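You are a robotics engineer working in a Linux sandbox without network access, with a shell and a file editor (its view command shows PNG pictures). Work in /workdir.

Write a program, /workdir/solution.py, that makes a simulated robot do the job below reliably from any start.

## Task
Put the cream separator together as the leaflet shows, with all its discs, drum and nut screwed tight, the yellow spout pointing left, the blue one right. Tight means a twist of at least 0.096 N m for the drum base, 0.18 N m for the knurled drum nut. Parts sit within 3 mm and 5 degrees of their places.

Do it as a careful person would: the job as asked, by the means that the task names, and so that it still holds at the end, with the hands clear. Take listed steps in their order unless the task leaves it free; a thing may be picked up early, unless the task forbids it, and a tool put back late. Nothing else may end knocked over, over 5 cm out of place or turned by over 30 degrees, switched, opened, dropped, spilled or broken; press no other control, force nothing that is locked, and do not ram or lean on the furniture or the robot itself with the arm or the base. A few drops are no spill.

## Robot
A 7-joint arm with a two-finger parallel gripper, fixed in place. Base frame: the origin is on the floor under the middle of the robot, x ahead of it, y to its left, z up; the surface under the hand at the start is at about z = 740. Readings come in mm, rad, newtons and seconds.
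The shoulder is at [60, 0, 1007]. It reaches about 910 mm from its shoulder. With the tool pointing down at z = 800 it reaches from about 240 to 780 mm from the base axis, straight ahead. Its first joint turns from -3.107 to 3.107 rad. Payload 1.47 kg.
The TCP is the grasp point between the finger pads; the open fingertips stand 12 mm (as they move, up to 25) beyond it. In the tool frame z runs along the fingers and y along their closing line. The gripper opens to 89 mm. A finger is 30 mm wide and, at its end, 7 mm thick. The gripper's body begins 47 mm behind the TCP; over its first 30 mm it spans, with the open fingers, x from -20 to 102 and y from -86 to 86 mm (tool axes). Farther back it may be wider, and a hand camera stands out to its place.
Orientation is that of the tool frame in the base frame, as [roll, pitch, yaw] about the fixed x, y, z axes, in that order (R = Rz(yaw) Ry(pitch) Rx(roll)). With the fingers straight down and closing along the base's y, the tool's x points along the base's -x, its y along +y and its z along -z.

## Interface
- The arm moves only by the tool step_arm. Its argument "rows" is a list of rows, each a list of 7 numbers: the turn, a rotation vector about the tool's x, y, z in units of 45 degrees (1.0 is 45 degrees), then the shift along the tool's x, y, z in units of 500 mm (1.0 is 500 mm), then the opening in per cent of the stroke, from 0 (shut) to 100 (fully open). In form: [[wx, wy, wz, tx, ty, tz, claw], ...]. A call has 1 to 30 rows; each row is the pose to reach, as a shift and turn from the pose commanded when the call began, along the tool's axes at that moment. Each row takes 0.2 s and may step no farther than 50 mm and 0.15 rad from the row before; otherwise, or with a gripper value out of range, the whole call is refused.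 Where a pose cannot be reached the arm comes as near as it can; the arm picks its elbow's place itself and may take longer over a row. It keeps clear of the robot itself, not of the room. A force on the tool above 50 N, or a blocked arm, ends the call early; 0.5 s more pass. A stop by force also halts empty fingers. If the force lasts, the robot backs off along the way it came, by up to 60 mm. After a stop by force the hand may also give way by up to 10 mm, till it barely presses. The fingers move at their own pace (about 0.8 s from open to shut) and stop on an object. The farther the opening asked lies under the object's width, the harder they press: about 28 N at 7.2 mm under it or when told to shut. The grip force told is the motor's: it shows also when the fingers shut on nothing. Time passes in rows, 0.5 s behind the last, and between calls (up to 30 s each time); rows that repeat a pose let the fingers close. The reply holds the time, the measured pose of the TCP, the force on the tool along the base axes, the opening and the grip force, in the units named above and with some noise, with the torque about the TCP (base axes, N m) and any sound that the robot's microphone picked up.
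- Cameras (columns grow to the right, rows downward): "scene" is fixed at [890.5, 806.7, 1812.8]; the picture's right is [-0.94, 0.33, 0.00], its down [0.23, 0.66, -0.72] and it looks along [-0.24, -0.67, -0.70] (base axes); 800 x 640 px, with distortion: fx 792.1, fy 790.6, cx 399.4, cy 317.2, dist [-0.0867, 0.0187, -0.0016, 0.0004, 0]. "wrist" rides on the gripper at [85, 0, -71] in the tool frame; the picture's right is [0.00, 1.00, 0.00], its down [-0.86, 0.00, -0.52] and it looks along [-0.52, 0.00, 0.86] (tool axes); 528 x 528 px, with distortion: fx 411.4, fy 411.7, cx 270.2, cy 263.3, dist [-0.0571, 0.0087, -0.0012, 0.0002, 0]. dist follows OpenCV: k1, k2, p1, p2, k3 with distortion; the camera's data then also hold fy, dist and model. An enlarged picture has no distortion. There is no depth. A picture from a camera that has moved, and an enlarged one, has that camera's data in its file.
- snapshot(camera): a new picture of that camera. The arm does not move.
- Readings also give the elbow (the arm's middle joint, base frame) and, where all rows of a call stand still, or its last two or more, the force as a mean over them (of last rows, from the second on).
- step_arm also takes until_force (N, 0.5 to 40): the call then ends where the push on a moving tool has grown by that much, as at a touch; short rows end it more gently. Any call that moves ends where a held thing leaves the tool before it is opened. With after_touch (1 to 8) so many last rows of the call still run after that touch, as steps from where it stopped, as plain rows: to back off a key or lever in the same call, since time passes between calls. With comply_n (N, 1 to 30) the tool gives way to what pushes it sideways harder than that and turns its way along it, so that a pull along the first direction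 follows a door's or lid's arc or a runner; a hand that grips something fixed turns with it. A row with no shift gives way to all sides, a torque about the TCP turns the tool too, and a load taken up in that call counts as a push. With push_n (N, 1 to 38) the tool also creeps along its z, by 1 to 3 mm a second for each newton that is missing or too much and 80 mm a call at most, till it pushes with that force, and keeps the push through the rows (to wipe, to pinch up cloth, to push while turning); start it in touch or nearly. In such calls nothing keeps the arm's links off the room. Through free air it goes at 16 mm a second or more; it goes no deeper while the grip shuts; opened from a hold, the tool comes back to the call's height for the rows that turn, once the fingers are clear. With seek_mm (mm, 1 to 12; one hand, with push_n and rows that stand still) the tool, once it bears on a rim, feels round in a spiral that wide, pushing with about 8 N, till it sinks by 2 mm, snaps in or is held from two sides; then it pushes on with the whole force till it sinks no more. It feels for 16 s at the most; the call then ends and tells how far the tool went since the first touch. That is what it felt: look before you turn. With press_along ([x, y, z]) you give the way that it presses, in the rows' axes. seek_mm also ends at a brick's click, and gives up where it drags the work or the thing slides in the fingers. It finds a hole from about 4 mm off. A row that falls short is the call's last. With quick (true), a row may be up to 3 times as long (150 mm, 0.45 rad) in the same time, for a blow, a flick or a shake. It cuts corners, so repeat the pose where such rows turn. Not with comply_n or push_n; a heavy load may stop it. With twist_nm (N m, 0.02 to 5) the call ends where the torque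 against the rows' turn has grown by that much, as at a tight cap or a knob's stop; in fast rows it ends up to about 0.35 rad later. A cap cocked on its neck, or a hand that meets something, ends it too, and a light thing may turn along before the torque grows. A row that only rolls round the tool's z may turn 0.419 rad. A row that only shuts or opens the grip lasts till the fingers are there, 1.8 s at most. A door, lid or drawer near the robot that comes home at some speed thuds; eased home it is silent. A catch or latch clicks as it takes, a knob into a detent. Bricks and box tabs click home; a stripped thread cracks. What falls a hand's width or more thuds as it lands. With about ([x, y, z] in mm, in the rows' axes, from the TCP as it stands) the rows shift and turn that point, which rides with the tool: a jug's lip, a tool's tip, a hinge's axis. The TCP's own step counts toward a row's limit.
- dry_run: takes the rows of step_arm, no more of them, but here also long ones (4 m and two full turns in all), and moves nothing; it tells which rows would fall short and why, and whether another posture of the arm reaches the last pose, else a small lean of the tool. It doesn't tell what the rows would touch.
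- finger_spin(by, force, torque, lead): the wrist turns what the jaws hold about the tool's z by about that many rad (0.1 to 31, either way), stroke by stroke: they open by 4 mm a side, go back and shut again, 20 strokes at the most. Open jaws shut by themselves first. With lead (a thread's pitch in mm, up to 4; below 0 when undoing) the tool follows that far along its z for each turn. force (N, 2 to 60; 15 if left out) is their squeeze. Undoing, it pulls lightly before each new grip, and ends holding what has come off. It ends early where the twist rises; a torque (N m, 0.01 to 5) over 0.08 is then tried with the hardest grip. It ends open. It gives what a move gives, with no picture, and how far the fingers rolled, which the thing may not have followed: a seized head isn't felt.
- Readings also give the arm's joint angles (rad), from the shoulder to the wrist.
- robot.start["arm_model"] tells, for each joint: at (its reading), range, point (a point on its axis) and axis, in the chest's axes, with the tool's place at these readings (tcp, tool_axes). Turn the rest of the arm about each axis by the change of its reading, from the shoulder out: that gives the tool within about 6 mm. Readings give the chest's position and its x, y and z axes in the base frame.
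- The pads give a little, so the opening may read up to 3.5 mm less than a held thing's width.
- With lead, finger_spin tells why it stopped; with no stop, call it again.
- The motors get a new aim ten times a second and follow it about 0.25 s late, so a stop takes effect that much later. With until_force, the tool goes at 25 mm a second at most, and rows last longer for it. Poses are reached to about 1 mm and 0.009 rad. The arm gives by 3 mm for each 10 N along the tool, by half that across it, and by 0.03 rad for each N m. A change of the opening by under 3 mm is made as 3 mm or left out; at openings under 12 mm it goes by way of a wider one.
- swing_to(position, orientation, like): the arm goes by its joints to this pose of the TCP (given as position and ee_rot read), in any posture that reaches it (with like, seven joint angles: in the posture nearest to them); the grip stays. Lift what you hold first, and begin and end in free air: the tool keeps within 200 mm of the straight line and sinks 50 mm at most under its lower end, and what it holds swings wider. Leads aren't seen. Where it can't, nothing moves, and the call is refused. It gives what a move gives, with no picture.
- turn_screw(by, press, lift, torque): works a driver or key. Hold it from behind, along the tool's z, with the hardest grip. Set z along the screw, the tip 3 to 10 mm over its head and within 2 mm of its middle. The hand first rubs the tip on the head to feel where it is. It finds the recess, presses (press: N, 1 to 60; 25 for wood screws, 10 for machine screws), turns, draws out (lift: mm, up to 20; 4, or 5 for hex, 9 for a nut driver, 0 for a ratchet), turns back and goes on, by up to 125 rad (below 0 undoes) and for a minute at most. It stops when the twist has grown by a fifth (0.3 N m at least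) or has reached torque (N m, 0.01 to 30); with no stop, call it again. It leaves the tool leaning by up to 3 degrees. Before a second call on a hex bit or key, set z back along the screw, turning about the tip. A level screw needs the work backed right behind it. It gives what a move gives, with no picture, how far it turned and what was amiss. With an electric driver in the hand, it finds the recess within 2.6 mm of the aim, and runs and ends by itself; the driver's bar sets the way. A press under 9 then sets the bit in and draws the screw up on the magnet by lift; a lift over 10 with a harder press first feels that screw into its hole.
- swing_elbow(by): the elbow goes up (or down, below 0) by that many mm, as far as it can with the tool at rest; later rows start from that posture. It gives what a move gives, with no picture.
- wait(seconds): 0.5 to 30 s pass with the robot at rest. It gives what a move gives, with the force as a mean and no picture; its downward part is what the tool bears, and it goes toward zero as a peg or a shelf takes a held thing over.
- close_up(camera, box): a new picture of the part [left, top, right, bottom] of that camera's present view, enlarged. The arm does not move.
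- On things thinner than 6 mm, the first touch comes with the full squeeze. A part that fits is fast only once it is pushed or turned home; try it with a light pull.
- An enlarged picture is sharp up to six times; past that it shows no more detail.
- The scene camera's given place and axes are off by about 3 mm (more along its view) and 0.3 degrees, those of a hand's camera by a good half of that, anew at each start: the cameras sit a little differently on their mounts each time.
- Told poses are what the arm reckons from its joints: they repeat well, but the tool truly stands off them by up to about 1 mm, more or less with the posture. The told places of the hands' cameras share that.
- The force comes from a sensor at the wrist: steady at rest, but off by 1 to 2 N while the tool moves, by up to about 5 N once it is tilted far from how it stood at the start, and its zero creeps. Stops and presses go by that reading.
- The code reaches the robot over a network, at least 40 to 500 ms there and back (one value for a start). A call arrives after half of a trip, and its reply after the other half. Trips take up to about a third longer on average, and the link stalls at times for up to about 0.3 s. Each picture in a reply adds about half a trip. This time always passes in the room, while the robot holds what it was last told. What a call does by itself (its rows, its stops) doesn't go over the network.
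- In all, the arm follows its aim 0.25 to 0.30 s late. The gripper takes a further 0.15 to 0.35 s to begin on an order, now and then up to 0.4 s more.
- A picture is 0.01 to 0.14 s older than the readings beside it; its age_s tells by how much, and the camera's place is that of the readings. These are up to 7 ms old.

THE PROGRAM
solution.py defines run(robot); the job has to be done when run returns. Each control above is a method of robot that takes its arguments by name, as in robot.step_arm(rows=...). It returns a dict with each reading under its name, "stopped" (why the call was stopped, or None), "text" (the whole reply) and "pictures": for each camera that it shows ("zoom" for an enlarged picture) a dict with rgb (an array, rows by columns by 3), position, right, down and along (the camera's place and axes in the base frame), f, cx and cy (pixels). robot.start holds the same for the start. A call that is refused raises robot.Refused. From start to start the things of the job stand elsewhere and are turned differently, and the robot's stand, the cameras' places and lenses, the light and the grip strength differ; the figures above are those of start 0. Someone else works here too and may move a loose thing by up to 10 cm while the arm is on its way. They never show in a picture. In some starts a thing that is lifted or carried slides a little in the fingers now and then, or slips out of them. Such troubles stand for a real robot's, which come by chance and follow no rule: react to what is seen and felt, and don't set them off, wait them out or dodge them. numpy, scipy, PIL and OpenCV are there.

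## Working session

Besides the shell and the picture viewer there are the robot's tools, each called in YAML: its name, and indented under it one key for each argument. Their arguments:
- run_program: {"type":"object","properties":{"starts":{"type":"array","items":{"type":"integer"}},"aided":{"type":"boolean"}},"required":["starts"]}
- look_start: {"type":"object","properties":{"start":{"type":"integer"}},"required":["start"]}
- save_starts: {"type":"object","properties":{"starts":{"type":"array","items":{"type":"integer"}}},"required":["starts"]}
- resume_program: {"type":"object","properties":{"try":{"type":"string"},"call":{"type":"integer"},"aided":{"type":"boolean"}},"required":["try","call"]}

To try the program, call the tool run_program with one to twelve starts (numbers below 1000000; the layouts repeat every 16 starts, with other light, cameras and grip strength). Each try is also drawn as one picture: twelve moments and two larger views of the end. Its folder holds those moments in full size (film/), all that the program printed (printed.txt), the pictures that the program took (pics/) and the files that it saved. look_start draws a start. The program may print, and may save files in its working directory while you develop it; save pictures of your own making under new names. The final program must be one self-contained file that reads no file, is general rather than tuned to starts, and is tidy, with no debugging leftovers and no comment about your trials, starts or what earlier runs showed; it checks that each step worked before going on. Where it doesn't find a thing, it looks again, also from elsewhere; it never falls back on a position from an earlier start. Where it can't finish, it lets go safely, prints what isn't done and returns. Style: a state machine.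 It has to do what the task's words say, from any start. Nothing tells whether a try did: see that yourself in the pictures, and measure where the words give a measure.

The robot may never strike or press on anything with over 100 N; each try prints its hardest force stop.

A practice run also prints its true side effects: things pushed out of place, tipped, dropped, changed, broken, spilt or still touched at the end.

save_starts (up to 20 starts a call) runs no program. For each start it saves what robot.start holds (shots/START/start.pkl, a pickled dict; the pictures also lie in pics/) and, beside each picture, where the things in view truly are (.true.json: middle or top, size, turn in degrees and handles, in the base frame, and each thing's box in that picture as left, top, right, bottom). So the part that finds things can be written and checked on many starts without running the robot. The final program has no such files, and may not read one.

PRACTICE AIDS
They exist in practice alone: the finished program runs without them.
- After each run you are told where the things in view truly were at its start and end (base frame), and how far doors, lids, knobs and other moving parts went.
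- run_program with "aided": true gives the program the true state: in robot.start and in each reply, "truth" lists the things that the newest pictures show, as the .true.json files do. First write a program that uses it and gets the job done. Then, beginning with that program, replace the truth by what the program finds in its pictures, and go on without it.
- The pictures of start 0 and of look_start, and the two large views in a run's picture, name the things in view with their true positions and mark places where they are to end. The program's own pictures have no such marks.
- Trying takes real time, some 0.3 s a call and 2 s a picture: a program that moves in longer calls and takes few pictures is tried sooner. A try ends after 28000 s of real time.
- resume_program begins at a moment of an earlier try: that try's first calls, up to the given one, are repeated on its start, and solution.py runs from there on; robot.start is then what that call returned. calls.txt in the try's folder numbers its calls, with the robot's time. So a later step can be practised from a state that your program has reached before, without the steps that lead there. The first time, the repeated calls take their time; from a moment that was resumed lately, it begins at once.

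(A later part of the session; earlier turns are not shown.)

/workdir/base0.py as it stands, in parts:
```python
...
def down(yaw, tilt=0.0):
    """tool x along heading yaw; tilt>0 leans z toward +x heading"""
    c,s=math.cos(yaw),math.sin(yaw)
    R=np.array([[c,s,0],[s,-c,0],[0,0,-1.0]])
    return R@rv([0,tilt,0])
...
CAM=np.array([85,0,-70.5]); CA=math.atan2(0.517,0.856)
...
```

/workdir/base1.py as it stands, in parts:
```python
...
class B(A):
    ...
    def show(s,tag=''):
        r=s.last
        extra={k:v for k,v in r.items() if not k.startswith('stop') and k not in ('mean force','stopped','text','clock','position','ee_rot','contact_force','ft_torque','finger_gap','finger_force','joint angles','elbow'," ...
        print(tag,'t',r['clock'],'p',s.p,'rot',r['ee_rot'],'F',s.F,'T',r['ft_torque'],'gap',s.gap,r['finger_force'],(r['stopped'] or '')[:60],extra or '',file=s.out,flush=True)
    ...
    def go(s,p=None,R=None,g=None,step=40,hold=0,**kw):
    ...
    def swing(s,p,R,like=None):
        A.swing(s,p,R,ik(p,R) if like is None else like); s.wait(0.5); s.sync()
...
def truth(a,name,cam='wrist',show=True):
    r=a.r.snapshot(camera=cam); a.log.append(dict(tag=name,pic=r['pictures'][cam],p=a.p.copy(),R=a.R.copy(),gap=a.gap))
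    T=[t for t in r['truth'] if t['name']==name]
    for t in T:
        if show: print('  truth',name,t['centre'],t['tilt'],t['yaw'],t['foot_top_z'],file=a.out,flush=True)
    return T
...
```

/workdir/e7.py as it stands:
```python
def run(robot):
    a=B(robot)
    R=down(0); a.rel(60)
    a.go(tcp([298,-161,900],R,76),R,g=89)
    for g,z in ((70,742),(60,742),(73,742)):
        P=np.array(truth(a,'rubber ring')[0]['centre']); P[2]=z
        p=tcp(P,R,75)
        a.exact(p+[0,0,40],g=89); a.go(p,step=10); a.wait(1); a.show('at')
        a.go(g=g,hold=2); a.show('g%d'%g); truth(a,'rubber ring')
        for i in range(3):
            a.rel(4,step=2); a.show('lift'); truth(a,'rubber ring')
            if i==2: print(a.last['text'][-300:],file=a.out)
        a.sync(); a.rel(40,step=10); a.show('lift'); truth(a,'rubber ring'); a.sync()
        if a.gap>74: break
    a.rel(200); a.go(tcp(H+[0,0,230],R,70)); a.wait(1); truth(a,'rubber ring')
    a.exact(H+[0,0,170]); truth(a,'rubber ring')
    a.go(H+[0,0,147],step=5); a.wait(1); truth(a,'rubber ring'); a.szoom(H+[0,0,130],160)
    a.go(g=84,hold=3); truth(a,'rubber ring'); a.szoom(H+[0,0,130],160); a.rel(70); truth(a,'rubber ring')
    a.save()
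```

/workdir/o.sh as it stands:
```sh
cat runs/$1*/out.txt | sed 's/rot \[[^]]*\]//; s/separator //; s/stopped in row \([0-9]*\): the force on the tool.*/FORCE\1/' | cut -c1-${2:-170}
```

```bash
cd /workdir; for r in 011 012 013 014 015 016; do ls -l --time-style=full-iso runs/${r}*/solution.py runs/${r}*/film.png runs/${r}*/log.pkl | awk '{print $7,$9}' | cut -c1-8,19-; ls -l --time-style=full-iso runs/${r}*/pics | sed -n '2p;$p' | awk '{print $7,$9}' | cut -c1-8,19-; done | paste - - - - -; ls -l --time-style=full-iso e7.py e8.py e9.py e10.py e11.py | awk '{print $7,$9}'
```

```text
00:00:00 runs/011_start5/film.png	14:52:08 runs/011_start5/log.pkl	14:48:40 runs/011_start5/solution.py	00:00:00 053_wrist.json	00:00:00 098_wrist.png
00:00:00 runs/012_start5/film.png	14:56:17 runs/012_start5/log.pkl	14:53:52 runs/012_start5/solution.py	00:00:00 054_wrist.json	00:00:00 129_wrist.png
00:00:00 runs/013_start5/film.png	15:00:35 runs/013_start5/log.pkl	14:58:30 runs/013_start5/solution.py	00:00:00 054_wrist.json	00:00:00 115_wrist.png
00:00:00 runs/014_start5/film.png	15:10:22 runs/014_start5/log.pkl	15:02:11 runs/014_start5/solution.py	00:00:00 118_wrist.json	00:00:00 328_scene.png
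00:00:00 runs/015_start5/film.png	15:34:19 runs/015_start5/log.pkl	15:12:27 runs/015_start5/solution.py	00:00:00 331_scene.json	00:00:00 418_wrist.png
00:00:00 runs/016_start5/film.png	15:43:20 runs/016_start5/log.pkl	15:36:19 runs/016_start5/solution.py	00:00:00 418_wrist.json	00:00:00 589_scene.png
15:12:00.056388731 e10.py
15:35:44.844925876 e11.py
14:53:11.490128666 e7.py
14:58:04.077893381 e8.py
15:12:00.029499320 e9.py
```

```bash
cd /workdir && python3 - <<'EOF'
import json,glob,math,pickle,numpy as np,cv2
tiles=[]
for n in range(16):
    T=[]
    for c in ('scene','wrist'):
        t=json.load(open(f'shots/{n}/pics/000_{c}.true.json')); T+=t['things'] if isinstance(t,dict) else t
    P=np.array([t['centre'] for t in T if 'leaf' not in t['name']]); az=np.degrees(np.arctan2(P[:,1],P[:,0]-60)); r=np.hypot(P[:,0]-60,P[:,1])
    s=pickle.load(open(f'shots/{n}/start.pkl','rb'))
    print(n,'az %.0f %.0f r %.0f %.0f'%(az.min(),az.max(),r.min(),r.max()),'z',min(t['foot_top_z'][0] for t in T),s['position'],s['chest position'],np.round(s['pictures']['scene']['position']))
    pic=s['pictures']['scene']
    X,Y=np.meshgrid(np.arange(1000,-100,-3.),np.arange(800,-800,-3.),indexing='ij')
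    W=np.stack([X,Y,X*0+750],-1).reshape(-1,3)-pic['position']; C=W@np.array([pic['right'],pic['down'],pic['along']]).T
    K=np.array([[pic['f'],0,pic['cx']],[0,pic['fy'],pic['cy']],[0,0,1]])
    uv=cv2.projectPoints(C,np.zeros(3),np.zeros(3),K,np.array(pic['dist']))[0].reshape(*X.shape,2).astype('f')
    im=cv2.remap(pic['rgb'],uv[...,0],uv[...,1],1)[:,:,::-1].copy(); cv2.putText(im,str(n),(5,25),0,.9,(0,255,255),2); cv2.circle(im,(267,333),4,(0,0,255),-1)
    tiles.append(cv2.resize(im,None,fx=.75,fy=.75,interpolation=3))
cv2.imwrite('v/a.png',np.vstack([np.hstack(tiles[i:i+4]) for i in range(0,16,4)]))
EOF
```

```text
0 az -97 20 r 298 772 z 740.0 [391.7, -14.3, 1062.9] [0.0, -0.0, 1006.8] [ 890.  807. 1813.]
1 az -60 48 r 355 790 z 740.0 [266.4, -378.3, 1121.2] [0.1, -0.0, 1007.0] [ -47.  603. 1514.]
2 az -49 57 r 366 843 z 740.0 [345.7, -326.8, 1088.3] [-0.0, -0.1, 1007.1] [ 105. 1086. 1831.]
3 az -51 58 r 346 763 z 740.0 [465.3, 2.7, 1072.8] [-0.0, 0.0, 1006.9] [-258. 1413. 1860.]
4 az -47 66 r 316 776 z 737.0 [372.0, -8.7, 1089.6] [0.3, 0.0, 1007.0] [ -14.  837. 1610.]
5 az -58 60 r 279 731 z 739.0 [389.9, 32.8, 1120.5] [0.1, -0.0, 1007.1] [-130.  661. 1524.]
6 az -64 58 r 226 754 z 740.0 [365.1, -341.5, 1110.2] [-0.1, 0.0, 1007.1] [ -98.  764. 1938.]
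7 az -59 60 r 293 796 z 740.0 [339.9, 140.1, 1098.8] [0.1, 0.0, 1006.9] [ 308. -637. 1811.]
8 az -49 66 r 299 751 z 740.0 [402.1, 339.4, 1109.0] [0.1, 0.0, 1006.9] [  -64. -1061.  1695.]
9 az -53 58 r 330 813 z 740.0 [411.7, 313.0, 1112.6] [0.0, -0.0, 1007.0] [ 372. -922. 1595.]
10 az -59 62 r 270 708 z 740.0 [402.5, 228.4, 1048.5] [0.1, 0.0, 1007.0] [ -126. -1051.  1848.]
11 az -53 58 r 299 797 z 740.0 [425.8, -53.0, 1113.5] [0.3, 0.1, 1007.1] [ 139. 1007. 1965.]
12 az -58 62 r 302 716 z 740.0 [389.2, 161.5, 1091.3] [-0.1, -0.1, 1007.1] [ 220. -900. 1541.]
13 az -65 64 r 239 778 z 739.0 [427.9, -33.6, 1120.9] [-0.0, -0.0, 1007.1] [  73. 1180. 1692.]
14 az -62 56 r 314 808 z 738.0 [382.9, 82.7, 1064.0] [-0.0, -0.0, 1007.1] [-272. 1315. 1880.]
15 az -57 59 r 280 772 z 738.0 [419.2, -144.0, 1039.9] [-0.0, -0.0, 1007.2] [ 211.  682. 1733.]
```

View /workdir/v/a.png

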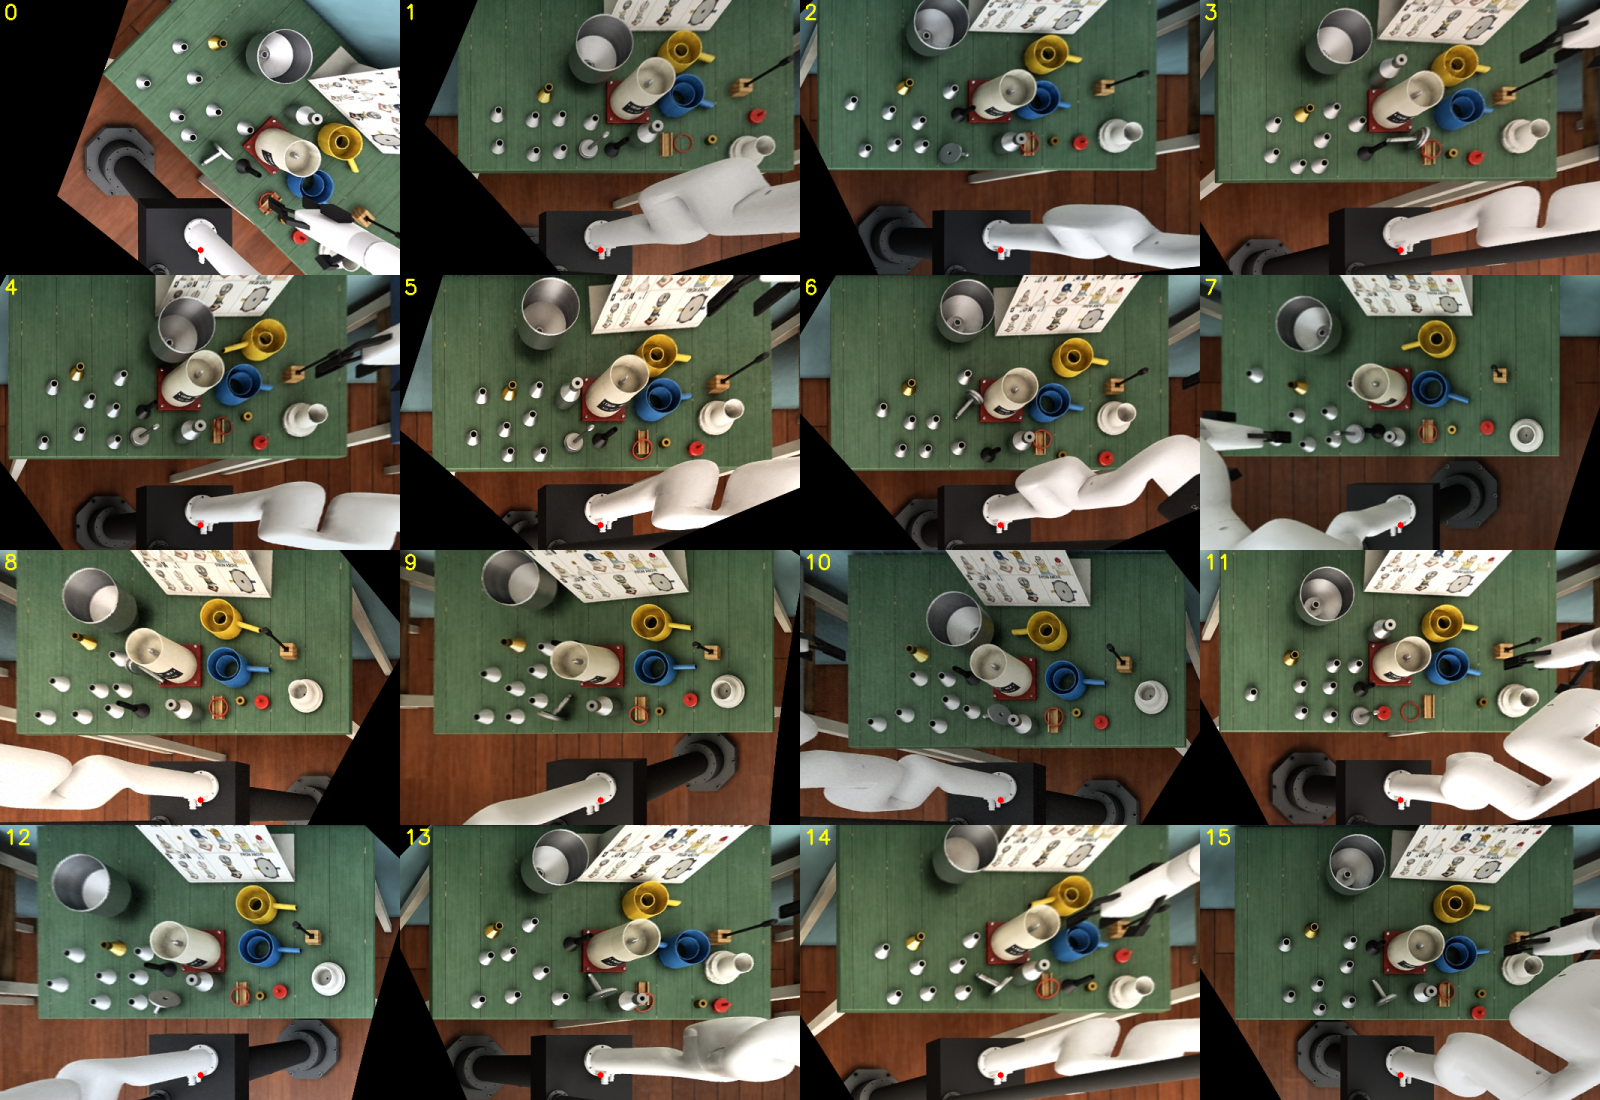

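```bash
cd /workdir && df -h . | tail -1 && cat > e12.py <<'EOF'
def run(robot):
    a=B(robot)
    def pose(az):
        R=down(az,0.66); return np.array([60+470*math.cos(az),470*math.sin(az),1340])-R@CAM,R
    A_=np.radians([-75,-45,-15,15,45,75]); az0=math.atan2(a.p[1],a.p[0]-60)
    if az0>0: A_=A_[::-1]
    p,R=pose(A_[0]); a.swing(p,R); a.show('swing'); out=[]
    for az in A_:
        p,R=pose(az); a.go(p,R,g=89,step=50,hold=2); a.show('view')
        r=robot.snapshot(camera='wrist'); pic=r['pictures']['wrist']
        out.append(dict(pic=pic,p=a.p,R=a.R,gap=a.gap,truth=r['truth'],q=a.q))
    pickle.dump(out,open('log.pkl','wb'))
EOF
cat base0.py base1.py e12.py > solution.py
```

```text
/dev/vda        252G  2.0G   80G   3% /
```

run_program:
  starts: [0,1,2,3,6,9]
  aided: true

```text
start 0: the program ran to its end; ended at 19 s after 14 calls; force stops 0; side effects: none; picture: runs/017_start0/film.png
truly, at the start (base frame, mm): rubber ring middle [193.0, -267.0, 752.0], turned -135.0 degrees; disc cone middle [331.0, -177.0, 773.0], turned -128.0 degrees; separator disc middle [456.0, 42.0, 752.0], turned -145.0 degrees; separator disc middle [536.0, 87.0, 752.0], turned -138.0 degrees; separator disc middle [670.0, 223.0, 752.0], turned -102.0 degrees; separator disc middle [485.0, -184.0, 752.0], turned -97.0 degrees; separator disc middle [687.0, 18.0, 752.0], turned -36.0 degrees; separator disc middle [814.0, 75.0, 752.0], turned -81.0 degrees; separator disc middle [557.0, -59.0, 752.0], turned 8.0 degrees; brass disc middle [829.0, -69.0, 758.0], turned -132.0 degrees; drum cover middle [547.0, -385.0, 778.0], turned 102.0 degrees; milk spout middle [246.0, -440.0, 764.0], turned -139.0 degrees; cream spout middle [407.0,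 -558.0, 760.0], turned -148.0 degrees; float chamber middle [-7.0, -539.0, 767.0], turned -7.0 degrees; float middle [51.0, -396.0, 754.0], turned -148.0 degrees; separator bowl middle [785.0, -238.0, 791.0], turned 44.0 degrees
truly, at the end (base frame, mm): rubber ring middle [193.0, -267.0, 752.0], turned -135.0 degrees; disc cone middle [331.0, -177.0, 773.0], turned -128.0 degrees; separator disc middle [456.0, 42.0, 752.0], turned -145.0 degrees; separator disc middle [536.0, 87.0, 752.0], turned -138.0 degrees; separator disc middle [670.0, 223.0, 752.0], turned -102.0 degrees; separator disc middle [485.0, -184.0, 752.0], turned -97.0 degrees; separator disc middle [687.0, 18.0, 752.0], turned -36.0 degrees; separator disc middle [814.0, 75.0, 752.0], turned -81.0 degrees; separator disc middle [557.0, -59.0, 752.0], turned 8.0 degrees; brass disc middle [829.0, -69.0, 758.0], turned -132.0 degrees; drum cover middle [547.0, -385.0, 778.0], turned 102.0 degrees; milk spout middle [246.0, -440.0, 764.0], turned -139.0 degrees; cream spout middle [407.0, -558.0, 760.0], turned -148.0 degrees; float chamber middle [-7.0, -539.0, 767.0], turned -7.0 degrees; float middle [51.0, -396.0, 754.0], turned -148.0 degrees; separator bowl middle [785.0, -238.0, 791.0], turned 44.0 degrees

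start 1: the program ran to its end; ended at 18 s after 14 calls; force stops 0; side effects: none; picture: runs/017_start1/film.png
truly, at the start (base frame, mm): rubber ring middle [434.0, -336.0, 742.0], turned -125.0 degrees; disc cone middle [411.0, -51.0, 773.0], turned -145.0 degrees; separator disc middle [404.0, 158.0, 752.0], turned 126.0 degrees; separator disc middle [394.0, 264.0, 752.0], turned 68.0 degrees; separator disc middle [425.0, 409.0, 752.0], turned -179.0 degrees; separator disc middle [537.0, 161.0, 752.0], turned -92.0 degrees; separator disc middle [533.0, 268.0, 752.0], turned -76.0 degrees; separator disc middle [553.0, 412.0, 752.0], turned 146.0 degrees; separator disc middle [521.0, 33.0, 752.0], turned -114.0 degrees; brass disc middle [632.0, 221.0, 758.0], turned -173.0 degrees; drum cover middle [453.0, -154.0, 778.0], turned -92.0 degrees; milk spout middle [596.0, -335.0, 764.0], turned -100.0 degrees; cream spout middle [775.0, -336.0, 760.0], turned -96.0 degrees; float chamber middle [393.0, -581.0, 767.0], turned 108.0 degrees; float middle [540.0, -625.0, 754.0], turned 88.0 degrees; separator bowl middle [728.0, 60.0, 791.0], turned 1.0 degrees
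truly, at the end (base frame, mm): rubber ring middle [434.0, -336.0, 742.0], turned -125.0 degrees; separator disc middle [404.0, 158.0, 752.0], turned 126.0 degrees; separator disc middle [394.0, 264.0, 752.0], turned 68.0 degrees; separator disc middle [425.0, 409.0, 752.0], turned -179.0 degrees; separator disc middle [537.0, 161.0, 752.0], turned -92.0 degrees; separator disc middle [533.0, 268.0, 752.0], turned -76.0 degrees; separator disc middle [553.0, 412.0, 752.0], turned 146.0 degrees; separator disc middle [521.0, 33.0, 752.0], turned -114.0 degrees; brass disc middle [632.0, 221.0, 758.0], turned -173.0 degrees; drum cover middle [453.0, -154.0, 778.0], turned -92.0 degrees; milk spout middle [596.0, -335.0, 764.0], turned -100.0 degrees; float chamber middle [393.0, -581.0, 767.0], turned 108.0 degrees; float middle [540.0, -625.0, 754.0], turned 88.0 degrees; separator bowl middle [728.0, 60.0, 791.0], turned 1.0 degrees; milk tap middle [648.0, -555.0, 805.0], turned -90.0 degrees; drum base middle [409.0, 50.0, 790.0], turned -85.0 degrees

start 2: the program ran to its end; ended at 18 s after 14 calls; force stops 0; side effects: none; picture: runs/017_start2/film.png
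truly, at the start (base frame, mm): rubber ring middle [425.0, -114.0, 752.0], turned -95.0 degrees; disc cone middle [546.0, 159.0, 773.0], turned -58.0 degrees; separator disc middle [422.0, 308.0, 752.0], turned 21.0 degrees; separator disc middle [428.0, 417.0, 752.0], turned -15.0 degrees; separator disc middle [405.0, 533.0, 752.0], turned 69.0 degrees; separator disc middle [516.0, 319.0, 752.0], turned -82.0 degrees; separator disc middle [556.0, 439.0, 752.0], turned -112.0 degrees; separator disc middle [594.0, 590.0, 752.0], turned 59.0 degrees; separator disc middle [640.0, 193.0, 752.0], turned 1.0 degrees; brass disc middle [656.0, 379.0, 758.0], turned -161.0 degrees; drum cover middle [426.0, -13.0, 778.0], turned 13.0 degrees; milk spout middle [588.0, -162.0, 764.0], turned -95.0 degrees; cream spout middle [769.0, -204.0, 760.0], turned -95.0 degrees; float chamber middle [460.0, -462.0, 767.0], turned -170.0 degrees; float middle [432.0, -321.0, 754.0], turned -108.0 degrees; separator bowl middle [844.0, 309.0, 791.0], turned -171.0 degrees
truly, at the end (base frame, mm): rubber ring middle [425.0, -114.0, 752.0], turned -95.0 degrees; disc cone middle [546.0, 159.0, 773.0], turned -58.0 degrees; separator disc middle [422.0, 308.0, 752.0], turned 21.0 degrees; separator disc middle [428.0, 417.0, 752.0], turned -15.0 degrees; separator disc middle [405.0, 533.0, 752.0], turned 69.0 degrees; separator disc middle [516.0, 319.0, 752.0], turned -82.0 degrees; separator disc middle [556.0, 439.0, 752.0], turned -112.0 degrees; separator disc middle [594.0, 590.0, 752.0], turned 59.0 degrees; separator disc middle [640.0, 193.0, 752.0], turned 1.0 degrees; brass disc middle [656.0, 379.0, 758.0], turned -161.0 degrees; drum cover middle [426.0, -13.0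, 778.0], turned 13.0 degrees; milk spout middle [588.0, -162.0, 764.0], turned -95.0 degrees; cream spout middle [769.0, -204.0, 760.0], turned -95.0 degrees; float chamber middle [460.0, -462.0, 767.0], turned -170.0 degrees; float middle [432.0, -321.0, 754.0], turned -108.0 degrees; separator bowl middle [844.0, 309.0, 791.0], turned -171.0 degrees

start 3: the program ran to its end; ended at 18 s after 14 calls; force stops 0; side effects: none; picture: runs/017_start3/film.png
truly, at the start (base frame, mm): rubber ring middle [390.0, -117.0, 752.0], turned -90.0 degrees; disc cone middle [380.0, 132.0, 773.0], turned 163.0 degrees; separator disc middle [333.0, 317.0, 752.0], turned 163.0 degrees; separator disc middle [332.0, 402.0, 752.0], turned 91.0 degrees; separator disc middle [376.0, 507.0, 752.0], turned 18.0 degrees; separator disc middle [499.0, 167.0, 752.0], turned -121.0 degrees; separator disc middle [435.0, 306.0, 752.0], turned 37.0 degrees; separator disc middle [500.0, 500.0, 752.0], turned 17.0 degrees; separator disc middle [553.0, 267.0, 752.0], turned -97.0 degrees; brass disc middle [540.0, 384.0, 758.0], turned -93.0 degrees; drum cover middle [688.0, 80.0, 778.0], turned 163.0 degrees; milk spout middle [536.0, -246.0, 764.0], turned -87.0 degrees; cream spout middle [707.0, -234.0, 760.0], turned -92.0 degrees; float chamber middle [440.0, -473.0, 767.0], turned -163.0 degrees; float middle [357.0, -299.0, 754.0], turned -100.0 degrees; separator bowl middle [753.0, 320.0, 791.0], turned 43.0 degrees
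truly, at the end (base frame, mm): rubber ring middle [390.0, -117.0, 752.0], turned -90.0 degrees; disc cone middle [380.0, 132.0, 773.0], turned 163.0 degrees; separator disc middle [333.0, 317.0, 752.0], turned 163.0 degrees; separator disc middle [332.0, 402.0, 752.0], turned 91.0 degrees; separator disc middle [376.0, 507.0, 752.0], turned 18.0 degrees; separator disc middle [499.0, 167.0, 752.0], turned -121.0 degrees; separator disc middle [435.0, 306.0, 752.0], turned 37.0 degrees; separator disc middle [500.0, 500.0, 752.0], turned 17.0 degrees; separator disc middle [553.0, 267.0, 752.0], turned -97.0 degrees; brass disc middle [540.0, 384.0, 758.0], turned -93.0 degrees; drum cover middle [688.0, 80.0, 778.0], turned 163.0 degrees; milk spout middle [536.0, -246.0, 764.0], turned -87.0 degrees; cream spout middle [707.0, -234.0, 760.0], turned -92.0 degrees; float chamber middle [440.0, -473.0, 767.0], turned -163.0 degrees; float middle [357.0, -299.0, 754.0], turned -100.0 degrees; separator bowl middle [753.0, 320.0, 791.0], turned 43.0 degrees

start 6: the program ran to its end; ended at 17 s after 14 calls; force stops 0; side effects: none; picture: runs/017_start6/film.png
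truly, at the start (base frame, mm): rubber ring middle [341.0, -167.0, 752.0], turned -91.0 degrees; disc cone middle [283.0, 39.0, 773.0], turned -101.0 degrees; separator disc middle [314.0, 157.0, 752.0], turned -51.0 degrees; separator disc middle [303.0, 288.0, 752.0], turned -11.0 degrees; separator disc middle [305.0, 389.0, 752.0], turned -80.0 degrees; separator disc middle [418.0, 257.0, 752.0], turned -82.0 degrees; separator disc middle [417.0, 351.0, 752.0], turned 26.0 degrees; separator disc middle [467.0, 464.0, 752.0], turned -122.0 degrees; separator disc middle [596.0, 132.0, 752.0], turned -116.0 degrees; brass disc middle [553.0, 357.0, 758.0], turned 28.0 degrees; drum cover middle [326.0, -71.0, 778.0], turned -84.0 degrees; milk spout middle [473.0, -223.0, 764.0], turned -95.0 degrees; cream spout middle [653.0, -319.0, 760.0], turned -94.0 degrees; float chamber middle [425.0, -459.0, 767.0], turned -154.0 degrees; float middle [265.0, -427.0, 754.0], turned 150.0 degrees; separator bowl middle [794.0, 174.0, 791.0], turned -144.0 degrees
truly, at the end (base frame, mm): rubber ring middle [341.0, -167.0, 752.0], turned -91.0 degrees; disc cone middle [283.0, 39.0, 773.0], turned -101.0 degrees; separator disc middle [314.0, 157.0, 752.0], turned -51.0 degrees; separator disc middle [303.0, 288.0, 752.0], turned -11.0 degrees; separator disc middle [305.0, 389.0, 752.0], turned -80.0 degrees; separator disc middle [418.0, 257.0, 752.0], turned -82.0 degrees; separator disc middle [417.0, 351.0, 752.0], turned 26.0 degrees; separator disc middle [467.0, 464.0, 752.0], turned -122.0 degrees; separator disc middle [596.0, 132.0, 752.0], turned -116.0 degrees; brass disc middle [553.0, 357.0, 758.0], turned 28.0 degrees; drum cover middle [326.0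, -71.0, 778.0], turned -84.0 degrees; milk spout middle [473.0, -223.0, 764.0], turned -95.0 degrees; cream spout middle [653.0, -319.0, 760.0], turned -94.0 degrees; float chamber middle [425.0, -459.0, 767.0], turned -154.0 degrees; separator bowl middle [794.0, 174.0, 791.0], turned -144.0 degrees; milk tap middle [548.0, -455.0, 805.0], turned -90.0 degrees

start 9: the program ran to its end; ended at 19 s after 14 calls; force stops 0; side effects: none; picture: runs/017_start9/film.png
truly, at the start (base frame, mm): rubber ring middle [349.0, -159.0, 748.0], turned -101.0 degrees; disc cone middle [624.0, 106.0, 773.0], turned -84.0 degrees; separator disc middle [411.0, 243.0, 752.0], turned -90.0 degrees; separator disc middle [347.0, 335.0, 752.0], turned -84.0 degrees; separator disc middle [348.0, 458.0, 752.0], turned 45.0 degrees; separator disc middle [530.0, 246.0, 752.0], turned -174.0 degrees; separator disc middle [460.0, 334.0, 752.0], turned -100.0 degrees; separator disc middle [516.0, 430.0, 752.0], turned -170.0 degrees; separator disc middle [622.0, 210.0, 752.0], turned -9.0 degrees; brass disc middle [637.0, 333.0, 758.0], turned 97.0 degrees; drum cover middle [387.0, -48.0, 778.0], turned 64.0 degrees; milk spout middle [537.0, -282.0, 764.0], turned -87.0 degrees; cream spout middle [709.0, -265.0, 760.0], turned -96.0 degrees; float chamber middle [444.0, -513.0, 767.0], turned 49.0 degrees; float middle [411.0, -364.0, 754.0], turned 66.0 degrees; separator bowl middle [845.0, 210.0, 791.0], turned 92.0 degrees
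truly, at the end (base frame, mm): rubber ring middle [349.0, -159.0, 748.0], turned -101.0 degrees; disc cone middle [624.0, 106.0, 773.0], turned -84.0 degrees; separator disc middle [411.0, 243.0, 752.0], turned -90.0 degrees; separator disc middle [347.0, 335.0, 752.0], turned -84.0 degrees; separator disc middle [348.0, 458.0, 752.0], turned 45.0 degrees; separator disc middle [530.0, 246.0, 752.0], turned -174.0 degrees; separator disc middle [460.0, 334.0, 752.0], turned -100.0 degrees; separator disc middle [516.0, 430.0, 752.0], turned -170.0 degrees; separator disc middle [622.0, 210.0, 752.0], turned -9.0 degrees; brass disc middle [637.0, 333.0, 758.0], turned 97.0 degrees; drum cover middle [387.0, -48.0, 778.0], turned 64.0 degrees; milk spout middle [537.0, -282.0, 764.0], turned -87.0 degrees; cream spout middle [709.0, -265.0, 760.0], turned -96.0 degrees; float chamber middle [444.0, -513.0, 767.0], turned 49.0 degrees; float middle [411.0, -364.0, 754.0], turned 66.0 degrees; separator bowl middle [845.0, 210.0, 791.0], turned 92.0 degrees
```

```bash
cd /workdir; ls -l --time-style=full-iso runs/0{17,18,19,20,21,22}*/log.pkl runs/0{17,18,19,20,21,22}*/solution.py | awk '{print $7,$9}' | cut -c1-8,19-; sh o.sh 017 90
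```

```text
15:50:19 runs/017_start0/log.pkl
15:49:52 runs/017_start0/solution.py
15:49:42 runs/017_start1/log.pkl
15:49:17 runs/017_start1/solution.py
15:49:49 runs/017_start2/log.pkl
15:49:21 runs/017_start2/solution.py
15:50:15 runs/017_start3/log.pkl
15:49:49 runs/017_start3/solution.py
15:49:46 runs/017_start6/log.pkl
15:49:21 runs/017_start6/solution.py
15:49:46 runs/017_start9/log.pkl
15:49:20 runs/017_start9/solution.py
swing t 5.1 p [ 175.3 -430.7 1232. ]  F [-0.3 -0.1 -0.3] T [0.0, -0.01, 0.08] gap 88.8 0.1
view t 6.5 p [ 175.4 -430.8 1232. ]  F [-0.4  0.  -0.2] T [-0.02, -0.03, 0.09] gap 88.8 0.
view t 8.9 p [ 376.3 -316.7 1232.9]  F [-0.1  0.5 -0.3] T [-0.06, -0.02, 0.04] gap 88.8 0.
view t 11.4 p [ 492.1 -116.6 1233.1]  F [-0.5 -0.1 -0.2] T [0.04, -0.08, 0.1] gap 88.8 0.0
view t 13.9 p [ 493.2  114.3 1233.7]  F [-0.2 -0.3 -0.2] T [0.09, -0.07, 0.08] gap 88.8 0.
view t 16.3 p [ 378.8  314.1 1235.4]  F [-0.4 -0.7  0.3] T [0.1, -0.06, 0.05] gap 88.8 0.0
view t 18.9 p [ 179.2  430.9 1235.1]  F [-0.3 -0.3  0.1] T [0.06, -0.08, -0.02] gap 88.8 0
swing t 4.3 p [ 175.5 -431.  1232.2]  F [-0.2  0.   0.3] T [0.04, -0.01, 0.02] gap 88.8 0.
view t 5.6 p [ 175.4 -431.  1232.2]  F [ 0.  -0.1  0.4] T [0.04, 0.02, 0.0] gap 88.8 0.1  
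view t 7.9 p [ 375.3 -315.  1231.4]  F [-0.1  0.   0.3] T [0.03, 0.02, 0.01] gap 88.8 0.0 
view t 10.2 p [ 491.3 -115.7 1231.7]  F [0.  0.1 0.7] T [0.0, 0.06, -0.01] gap 88.8 0.1  
view t 12.6 p [ 491.1  115.6 1231.5]  F [0.1 0.2 0.5] T [-0.03, 0.07, -0.01] gap 88.8 0.0 
view t 14.9 p [ 375.6  315.5 1231.3]  F [ 0.  -0.1  0.2] T [0.01, 0.01, 0.0] gap 88.8 0.1 
view t 17.2 p [ 175.7  431.5 1231.8]  F [-0.2  0.1 -0.1] T [0.0, -0.03, -0.03] gap 88.8 0.
swing t 4.6 p [ 175.4 -431.2 1231.9]  F [0.7 0.  1.1] T [0.08, 0.1, -0.08] gap 88.8 0.0  
view t 6.0 p [ 175.3 -431.3 1231.9]  F [ 0.4 -0.1  1.3] T [0.11, 0.08, -0.05] gap 88.8 0.1
view t 8.4 p [ 375.4 -313.8 1232.4]  F [ 0.6 -0.3  0.7] T [0.07, 0.09, -0.04] gap 88.8 0.0
view t 10.8 p [ 490.  -113.9 1232.8]  F [ 0.1 -0.7  0.3] T [0.09, 0.01, 0.03] gap 88.8 0.0
view t 13.2 p [ 489.3  116.3 1232.8]  F [-0.1 -0.9 -0.5] T [0.1, -0.08, 0.03] gap 88.8 0.1
view t 15.7 p [ 373.1  316.1 1233.2]  F [-0.7 -0.6 -0.7] T [0.11, -0.14, -0.03] gap 88.8 0
view t 18.1 p [ 172.7  430.9 1234.1]  F [-0.2 -0.8 -1.3] T [0.21, -0.07, -0.01] gap 88.8 0
swing t 5.0 p [ 175.7  431.  1232.5]  F [-2.1  0.3  1.2] T [-0.15, -0.21, -0.2] gap 88.7 0
view t 6.3 p [ 175.2  431.  1232.5]  F [-2.2  0.3  1.1] T [-0.14, -0.23, -0.2] gap 88.7 0.
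view t 8.6 p [ 375.2  315.2 1230.7]  F [-2.7  0.7  1.2] T [-0.16, -0.24, -0.21] gap 88.7 0
view t 11.0 p [ 490.5  115.6 1229.6]  F [-2.2  1.2  0.6] T [-0.16, -0.21, -0.15] gap 88.7 
view t 13.3 p [ 491.6 -114.9 1229.2]  F [-1.7  1.5  0. ] T [-0.17, -0.2, -0.07] gap 88.7 0
view t 15.7 p [ 376.1 -315.2 1229.7]  F [-0.5  1.3 -1. ] T [-0.21, -0.14, -0.03] gap 88.7 
view t 18.0 p [ 176.4 -430.8 1229.8]  F [ 0.5  0.7 -1.4] T [-0.2, 0.02, -0.05] gap 88.7 0.
swing t 4.5 p [ 175.3 -431.  1232.1]  F [0.5 0.6 0.5] T [-0.02, 0.07, -0.08] gap 88.9 0.2 
view t 5.7 p [ 175.2 -431.  1232. ]  F [0.3 0.6 0.7] T [-0.01, 0.05, -0.06] gap 88.9 0.0  
view t 7.9 p [ 375.5 -315.3 1232.4]  F [ 0.3  1.2 -0.1] T [-0.16, 0.06, -0.1] gap 88.9 0.0
view t 10.1 p [ 490.9 -114.8 1233.2]  F [ 0.5  0.9 -0.7] T [-0.14, 0.04, -0.08] gap 88.9 0
view t 12.3 p [ 490.1  116.2 1233.6]  F [-0.2  0.8 -1.7] T [-0.08, -0.12, -0.05] gap 88.9 
view t 14.5 p [ 374.6  315.6 1234.2]  F [-0.3  0.  -1.6] T [0.09, -0.11, 0.03] gap 88.9 0.
view t 16.7 p [ 174.5  430.8 1233.9]  F [-0.9 -0.7 -1.2] T [0.16, -0.11, -0.01] gap 88.9 0
swing t 4.8 p [ 175.8  431.1 1232.4]  F [0.3 0.5 0.3] T [-0.09, 0.05, 0.01] gap 88.8 0.0  
view t 6.1 p [ 174.9  431.  1231.5]  F [-0.3  0.3  0.4] T [-0.06, -0.02, -0.04] gap 88.8 0
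view t 8.6 p [ 375.3  314.6 1230.7]  F [-0.2  0.   0.3] T [-0.03, 0.01, -0.02] gap 88.8 0.
view t 11.1 p [ 490.4  114.7 1230. ]  F [-0.5 -0.3  0.3] T [0.03, -0.02, 0.01] gap 88.8 0.
view t 13.5 p [ 490.3 -115.9 1229.2]  F [-0.6 -0.4  0.2] T [0.06, -0.04, 0.05] gap 88.8 0.
view t 16.0 p [ 374.4 -316.1 1229. ]  F [-0.1 -0.7 -0.2] T [0.07, -0.01, 0.05] gap 88.8 0.
view t 18.4 p [ 174.8 -431.1 1228.8]  F [-0.1 -0.9 -0.6] T [0.06, -0.02, 0.03] gap 88.8 0.ls: cannot access 'runs/018*/log.pkl': No such file or directory
ls: cannot access 'runs/019*/log.pkl': No such file or directory
ls: cannot access 'runs/020*/log.pkl': No such file or directory
ls: cannot access 'runs/021*/log.pkl': No such file or directory
ls: cannot access 'runs/022*/log.pkl': No such file or directory
ls: cannot access 'runs/018*/solution.py': No such file or directory
ls: cannot access 'runs/019*/solution.py': No such file or directory
ls: cannot access 'runs/020*/solution.py': No such file or directory
ls: cannot access 'runs/021*/solution.py': No such file or directory
ls: cannot access 'runs/022*/solution.py': No such file or directory
```

```bash
cd /workdir
python3 - <<'EOF'
import pickle,cv2,numpy as np
rows=[]
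for n in (2,6,9):
    L=pickle.load(open(f'runs/017_start{n}/log.pkl','rb'))
    L.sort(key=lambda l:-l['p'][1])
    rows.append(np.hstack([l['pic']['rgb'][:,:,::-1] for l in L[1:5]]))
    print({k:v for k,v in L[2]['pic'].items() if k!='rgb'},L[2]['p'],[ (t['name'],t['centre'],t['yaw'],t['tilt'],t['foot_top_z']) for l in L for t in l['truth'] if t['name']=='drum base'][:1])
cv2.imwrite('v/a.png',cv2.resize(np.vstack(rows),None,fx=.8,fy=.8,interpolation=3))
EOF
```

```text
{'position': array([ 512.4,  122.6, 1340.1]), 'right': array([ 2.647e-01, -9.643e-01,  2.000e-04]), 'down': array([-0.958 , -0.263 , -0.1146]), 'along': array([ 0.1105,  0.0302, -0.9934]), 'f': 411.4, 'cx': 270.2, 'cy': 263.3, 'fy': 411.7, 'dist': array([-0.0571,  0.0087, -0.0012,  0.0002,  0.    ]), 'model': 'radial', 'age_s': 0.109} [ 489.3  116.3 1232.8] []
{'position': array([ 513.5,  121.5, 1341.1]), 'right': array([ 0.2593, -0.9658, -0.0054]), 'down': array([-0.9593, -0.2569, -0.1172]), 'along': array([ 0.1119,  0.0355, -0.9931]), 'f': 411.4, 'cx': 270.2, 'cy': 263.3, 'fy': 411.7, 'dist': array([-0.0571,  0.0087, -0.0012,  0.0002,  0.    ]), 'model': 'radial', 'age_s': 0.11} [ 490.1  116.2 1233.6] []
{'position': array([ 514. ,  121.3, 1337.1]), 'right': array([ 0.2632, -0.9647, -0.0064]), 'down': array([-0.9588, -0.2608, -0.1124]), 'along': array([ 0.1067,  0.0357, -0.9937]), 'f': 411.4, 'cx': 270.2, 'cy': 263.3, 'fy': 411.7, 'dist': array([-0.0571,  0.0087, -0.0012,  0.0002,  0.    ]), 'model': 'radial', 'age_s': 0.11} [ 490.4  114.7 1230. ] []
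```

View /workdir/v/a.png

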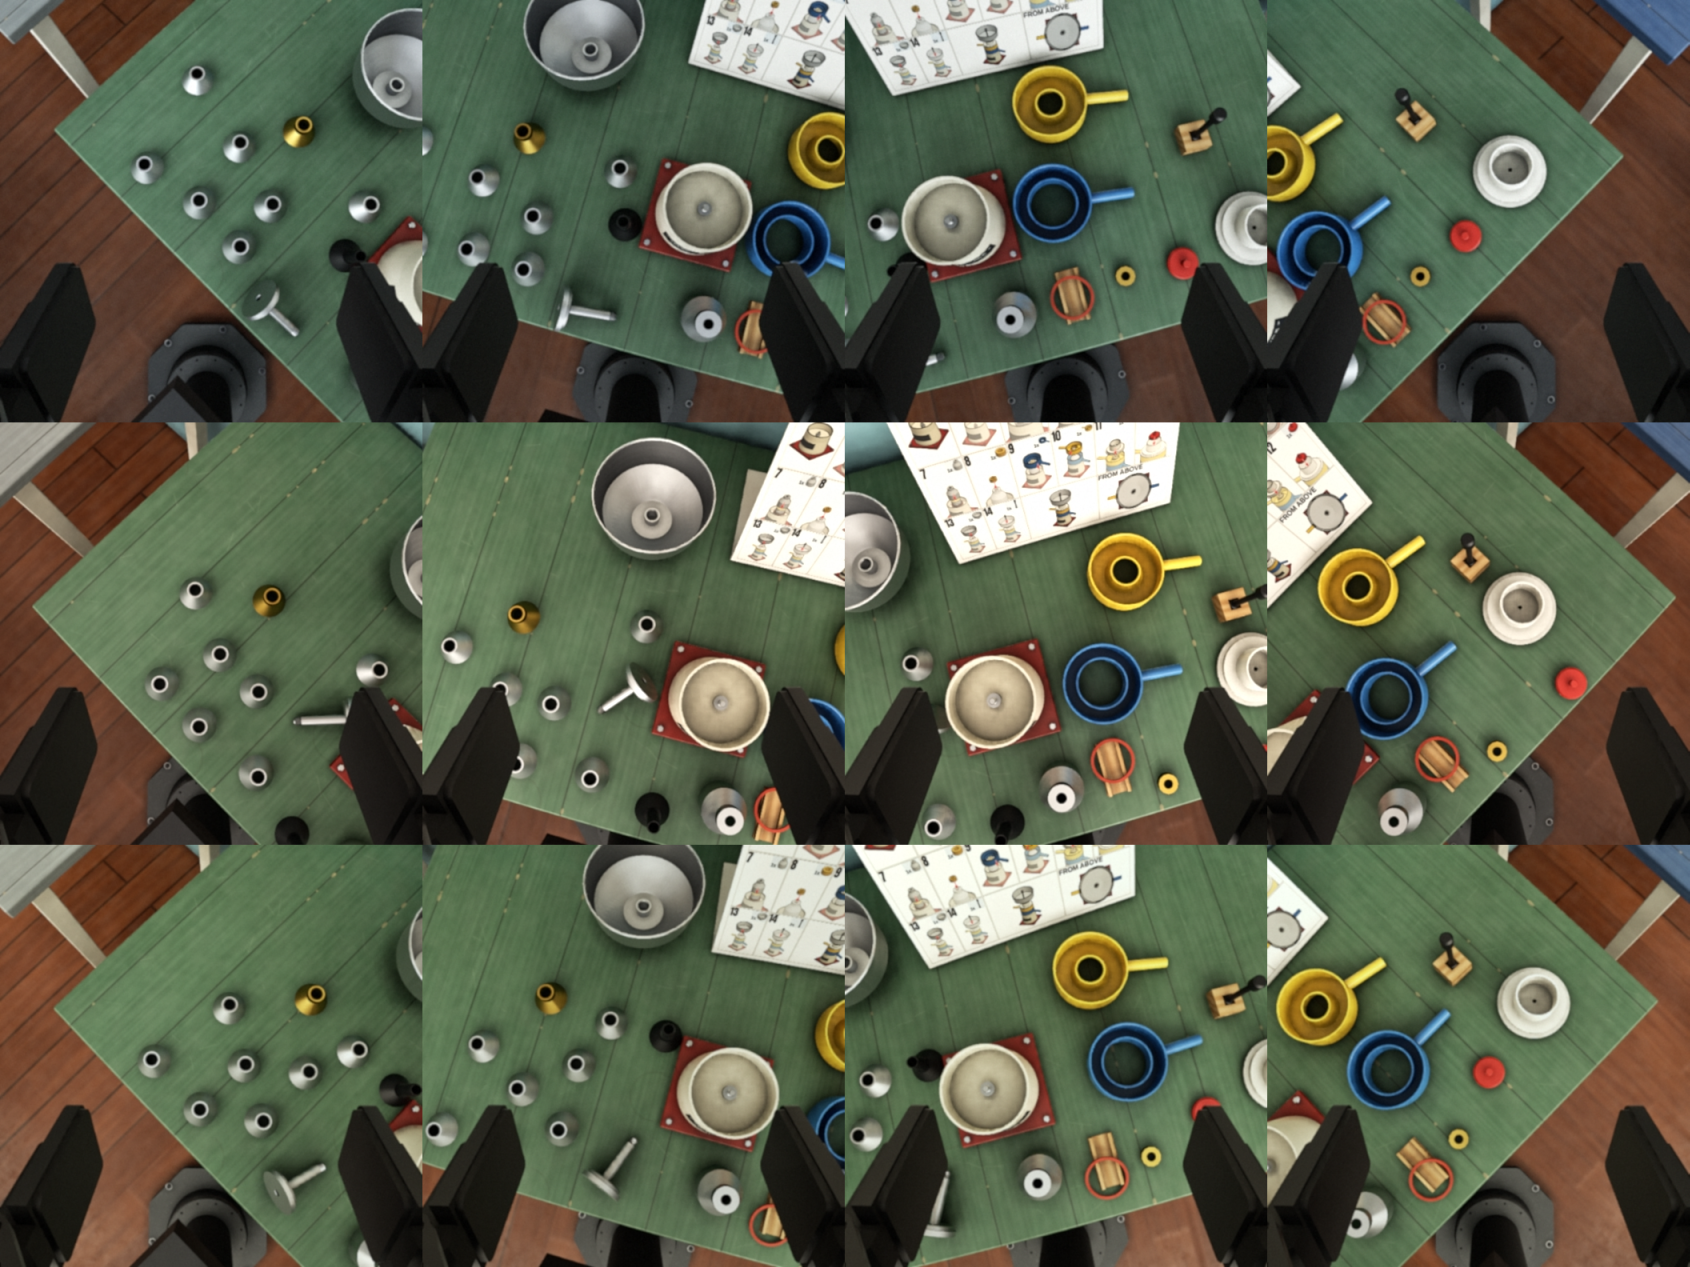

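```bash
cd /workdir && cat > t9.py <<'EOF'
import pickle,cv2,numpy as np
S={'rubber ring':[(35.5,None)],'disc cone':[(22,12)],'separator disc':[(19,17),(27,6),(5,23)],'brass disc':[(22,12)],'drum cover':[(14,76),(29,50)],'milk spout':[(64,48.5),(53,25)],'cream spout':[(64,40.6),(48,10)],'float chamber':[(48,18)],'float':[(17,12)],'separator bowl':[(60,28),(98,102)]}
def proj(pic,P):
    C=(P-pic['position'])@np.array([pic['right'],pic['down'],pic['along']]).T
    K=np.array([[pic['f'],0,pic['cx']],[0,pic['fy'],pic['cy']],[0,0,1]])
    return cv2.projectPoints(C,np.zeros(3),np.zeros(3),K,pic['dist'])[0][:,0]
D={}
for n in (0,1,2,3,6,9):
    for l in pickle.load(open(f'runs/017_start{n}/log.pkl','rb')):
        im=l['pic']['rgb'].astype('f')
        for t in l['truth']:
            L=[(t['name'],r,z) for r,z in S.get(t['name'],[])]
            if t['name']=='separator disc': L+=[('table',45,0),('table',33,0)]
            for nm,r,z in L:
                c=np.array(t['centre'],float); a=np.arange(24)*np.pi/12
                if nm=='milk spout' or nm=='cream spout': y=np.radians(t['yaw']); c[:2]-=40*np.array([np.cos(y),np.sin(y)])
                P=np.c_[c[0]+r*np.cos(a),c[1]+r*np.sin(a),a*0+(c[2]+2 if z is None else 740+z)]
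                uv=proj(l['pic'],P)
                if uv.min()<60 or uv[:,0].max()>468 or uv[:,1].max()>320: continue
                D.setdefault((nm,r),{}).setdefault(n,[]).append(im[uv[:,1].round().astype(int),uv[:,0].round().astype(int)])
for k,d in D.items():
    X=np.vstack([np.vstack(v) for v in d.values()]); l=np.log(X+10); a=l[:,0]-l[:,1]; b=l[:,1]-l[:,2]
    q=lambda x:np.percentile(x,[10,50,90]).round(2)
    print(k,'v',q(X.max(1)).astype(int),'r/g',q(a),'g/b',q(b))
for n in (0,1,2,3,6,9):
    X=np.vstack(D['table',45][n]); l=np.log(X+10); Y=np.log(np.vstack(D['separator disc',19][n])+10)
    print(n,np.median(X,0),np.median(l[:,:2]-l[:,1:],0).round(2),np.median(Y[:,:2]-Y[:,1:],0).round(2))
EOF
python3 t9.py
```

```text
('cream spout', 64) v [176 219 252] r/g [0.06 0.12 0.19] g/b [0.69 0.86 1.15]
('cream spout', 48) v [116 140 166] r/g [0.23 0.29 0.36] g/b [0.97 1.09 1.26]
('float chamber', 48) v [196 231 255] r/g [-0.03  0.    0.04] g/b [0.01 0.04 0.09]
('drum cover', 14) v [183 214 232] r/g [-0.05 -0.04  0.01] g/b [-0.    0.    0.02]
('drum cover', 29) v [ 92 138 211] r/g [-0.16 -0.05  0.01] g/b [0.   0.05 0.13]
('separator disc', 19) v [ 77 113 205] r/g [-0.2  -0.09 -0.02] g/b [0.01 0.09 0.19]
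('separator disc', 27) v [ 62  90 192] r/g [-0.26 -0.14 -0.04] g/b [0.01 0.14 0.25]
('separator disc', 5) v [ 5 11 24] r/g [-0.2 -0.1  0. ] g/b [0.   0.11 0.2 ]
('table', 45) v [ 89 119 147] r/g [-0.3  -0.25 -0.21] g/b [0.2  0.23 0.32]
('table', 33) v [ 69  99 126] r/g [-0.28 -0.23 -0.17] g/b [0.16 0.21 0.31]
('brass disc', 22) v [ 39  88 205] r/g [-0.04  0.12  0.23] g/b [0.6 0.9 1.1]
('separator bowl', 60) v [ 81 138 218] r/g [-0.05 -0.02  0.03] g/b [-0.02  0.01  0.06]
('float', 17) v [186 200 209] r/g [1.05 1.09 1.16] g/b [0.11 0.14 0.2 ]
('rubber ring', 35.5) v [176 188 198] r/g [0.5  0.67 0.73] g/b [0.2  0.23 0.25]
('milk spout', 64) v [122 168 204] r/g [-0.55 -0.44 -0.38] g/b [-0.36 -0.27 -0.21]
('milk spout', 53) v [28 39 50] r/g [-0.66 -0.37 -0.23] g/b [-0.53 -0.39 -0.23]
('separator bowl', 98) v [126 166 206] r/g [-0.05 -0.02 -0.01] g/b [0.01 0.02 0.05]
('disc cone', 22) v [ 8 15 38] r/g [-0.16 -0.05  0.06] g/b [0.02 0.12 0.25]
0 [ 97. 125.  98.] [-0.23  0.22] [-0.06  0.05]
1 [104. 138. 107.] [-0.25  0.23] [-0.14  0.12]
2 [ 76.5 105.   82. ] [-0.29  0.22] [-0.1   0.05]
3 [101. 138. 110.] [-0.29  0.21] [-0.15  0.08]
6 [ 88.  109.5  77.5] [-0.19  0.3 ] [-0.03  0.15]
9 [ 84.  107.5  75. ] [-0.22  0.32] [-0.05  0.14]
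```

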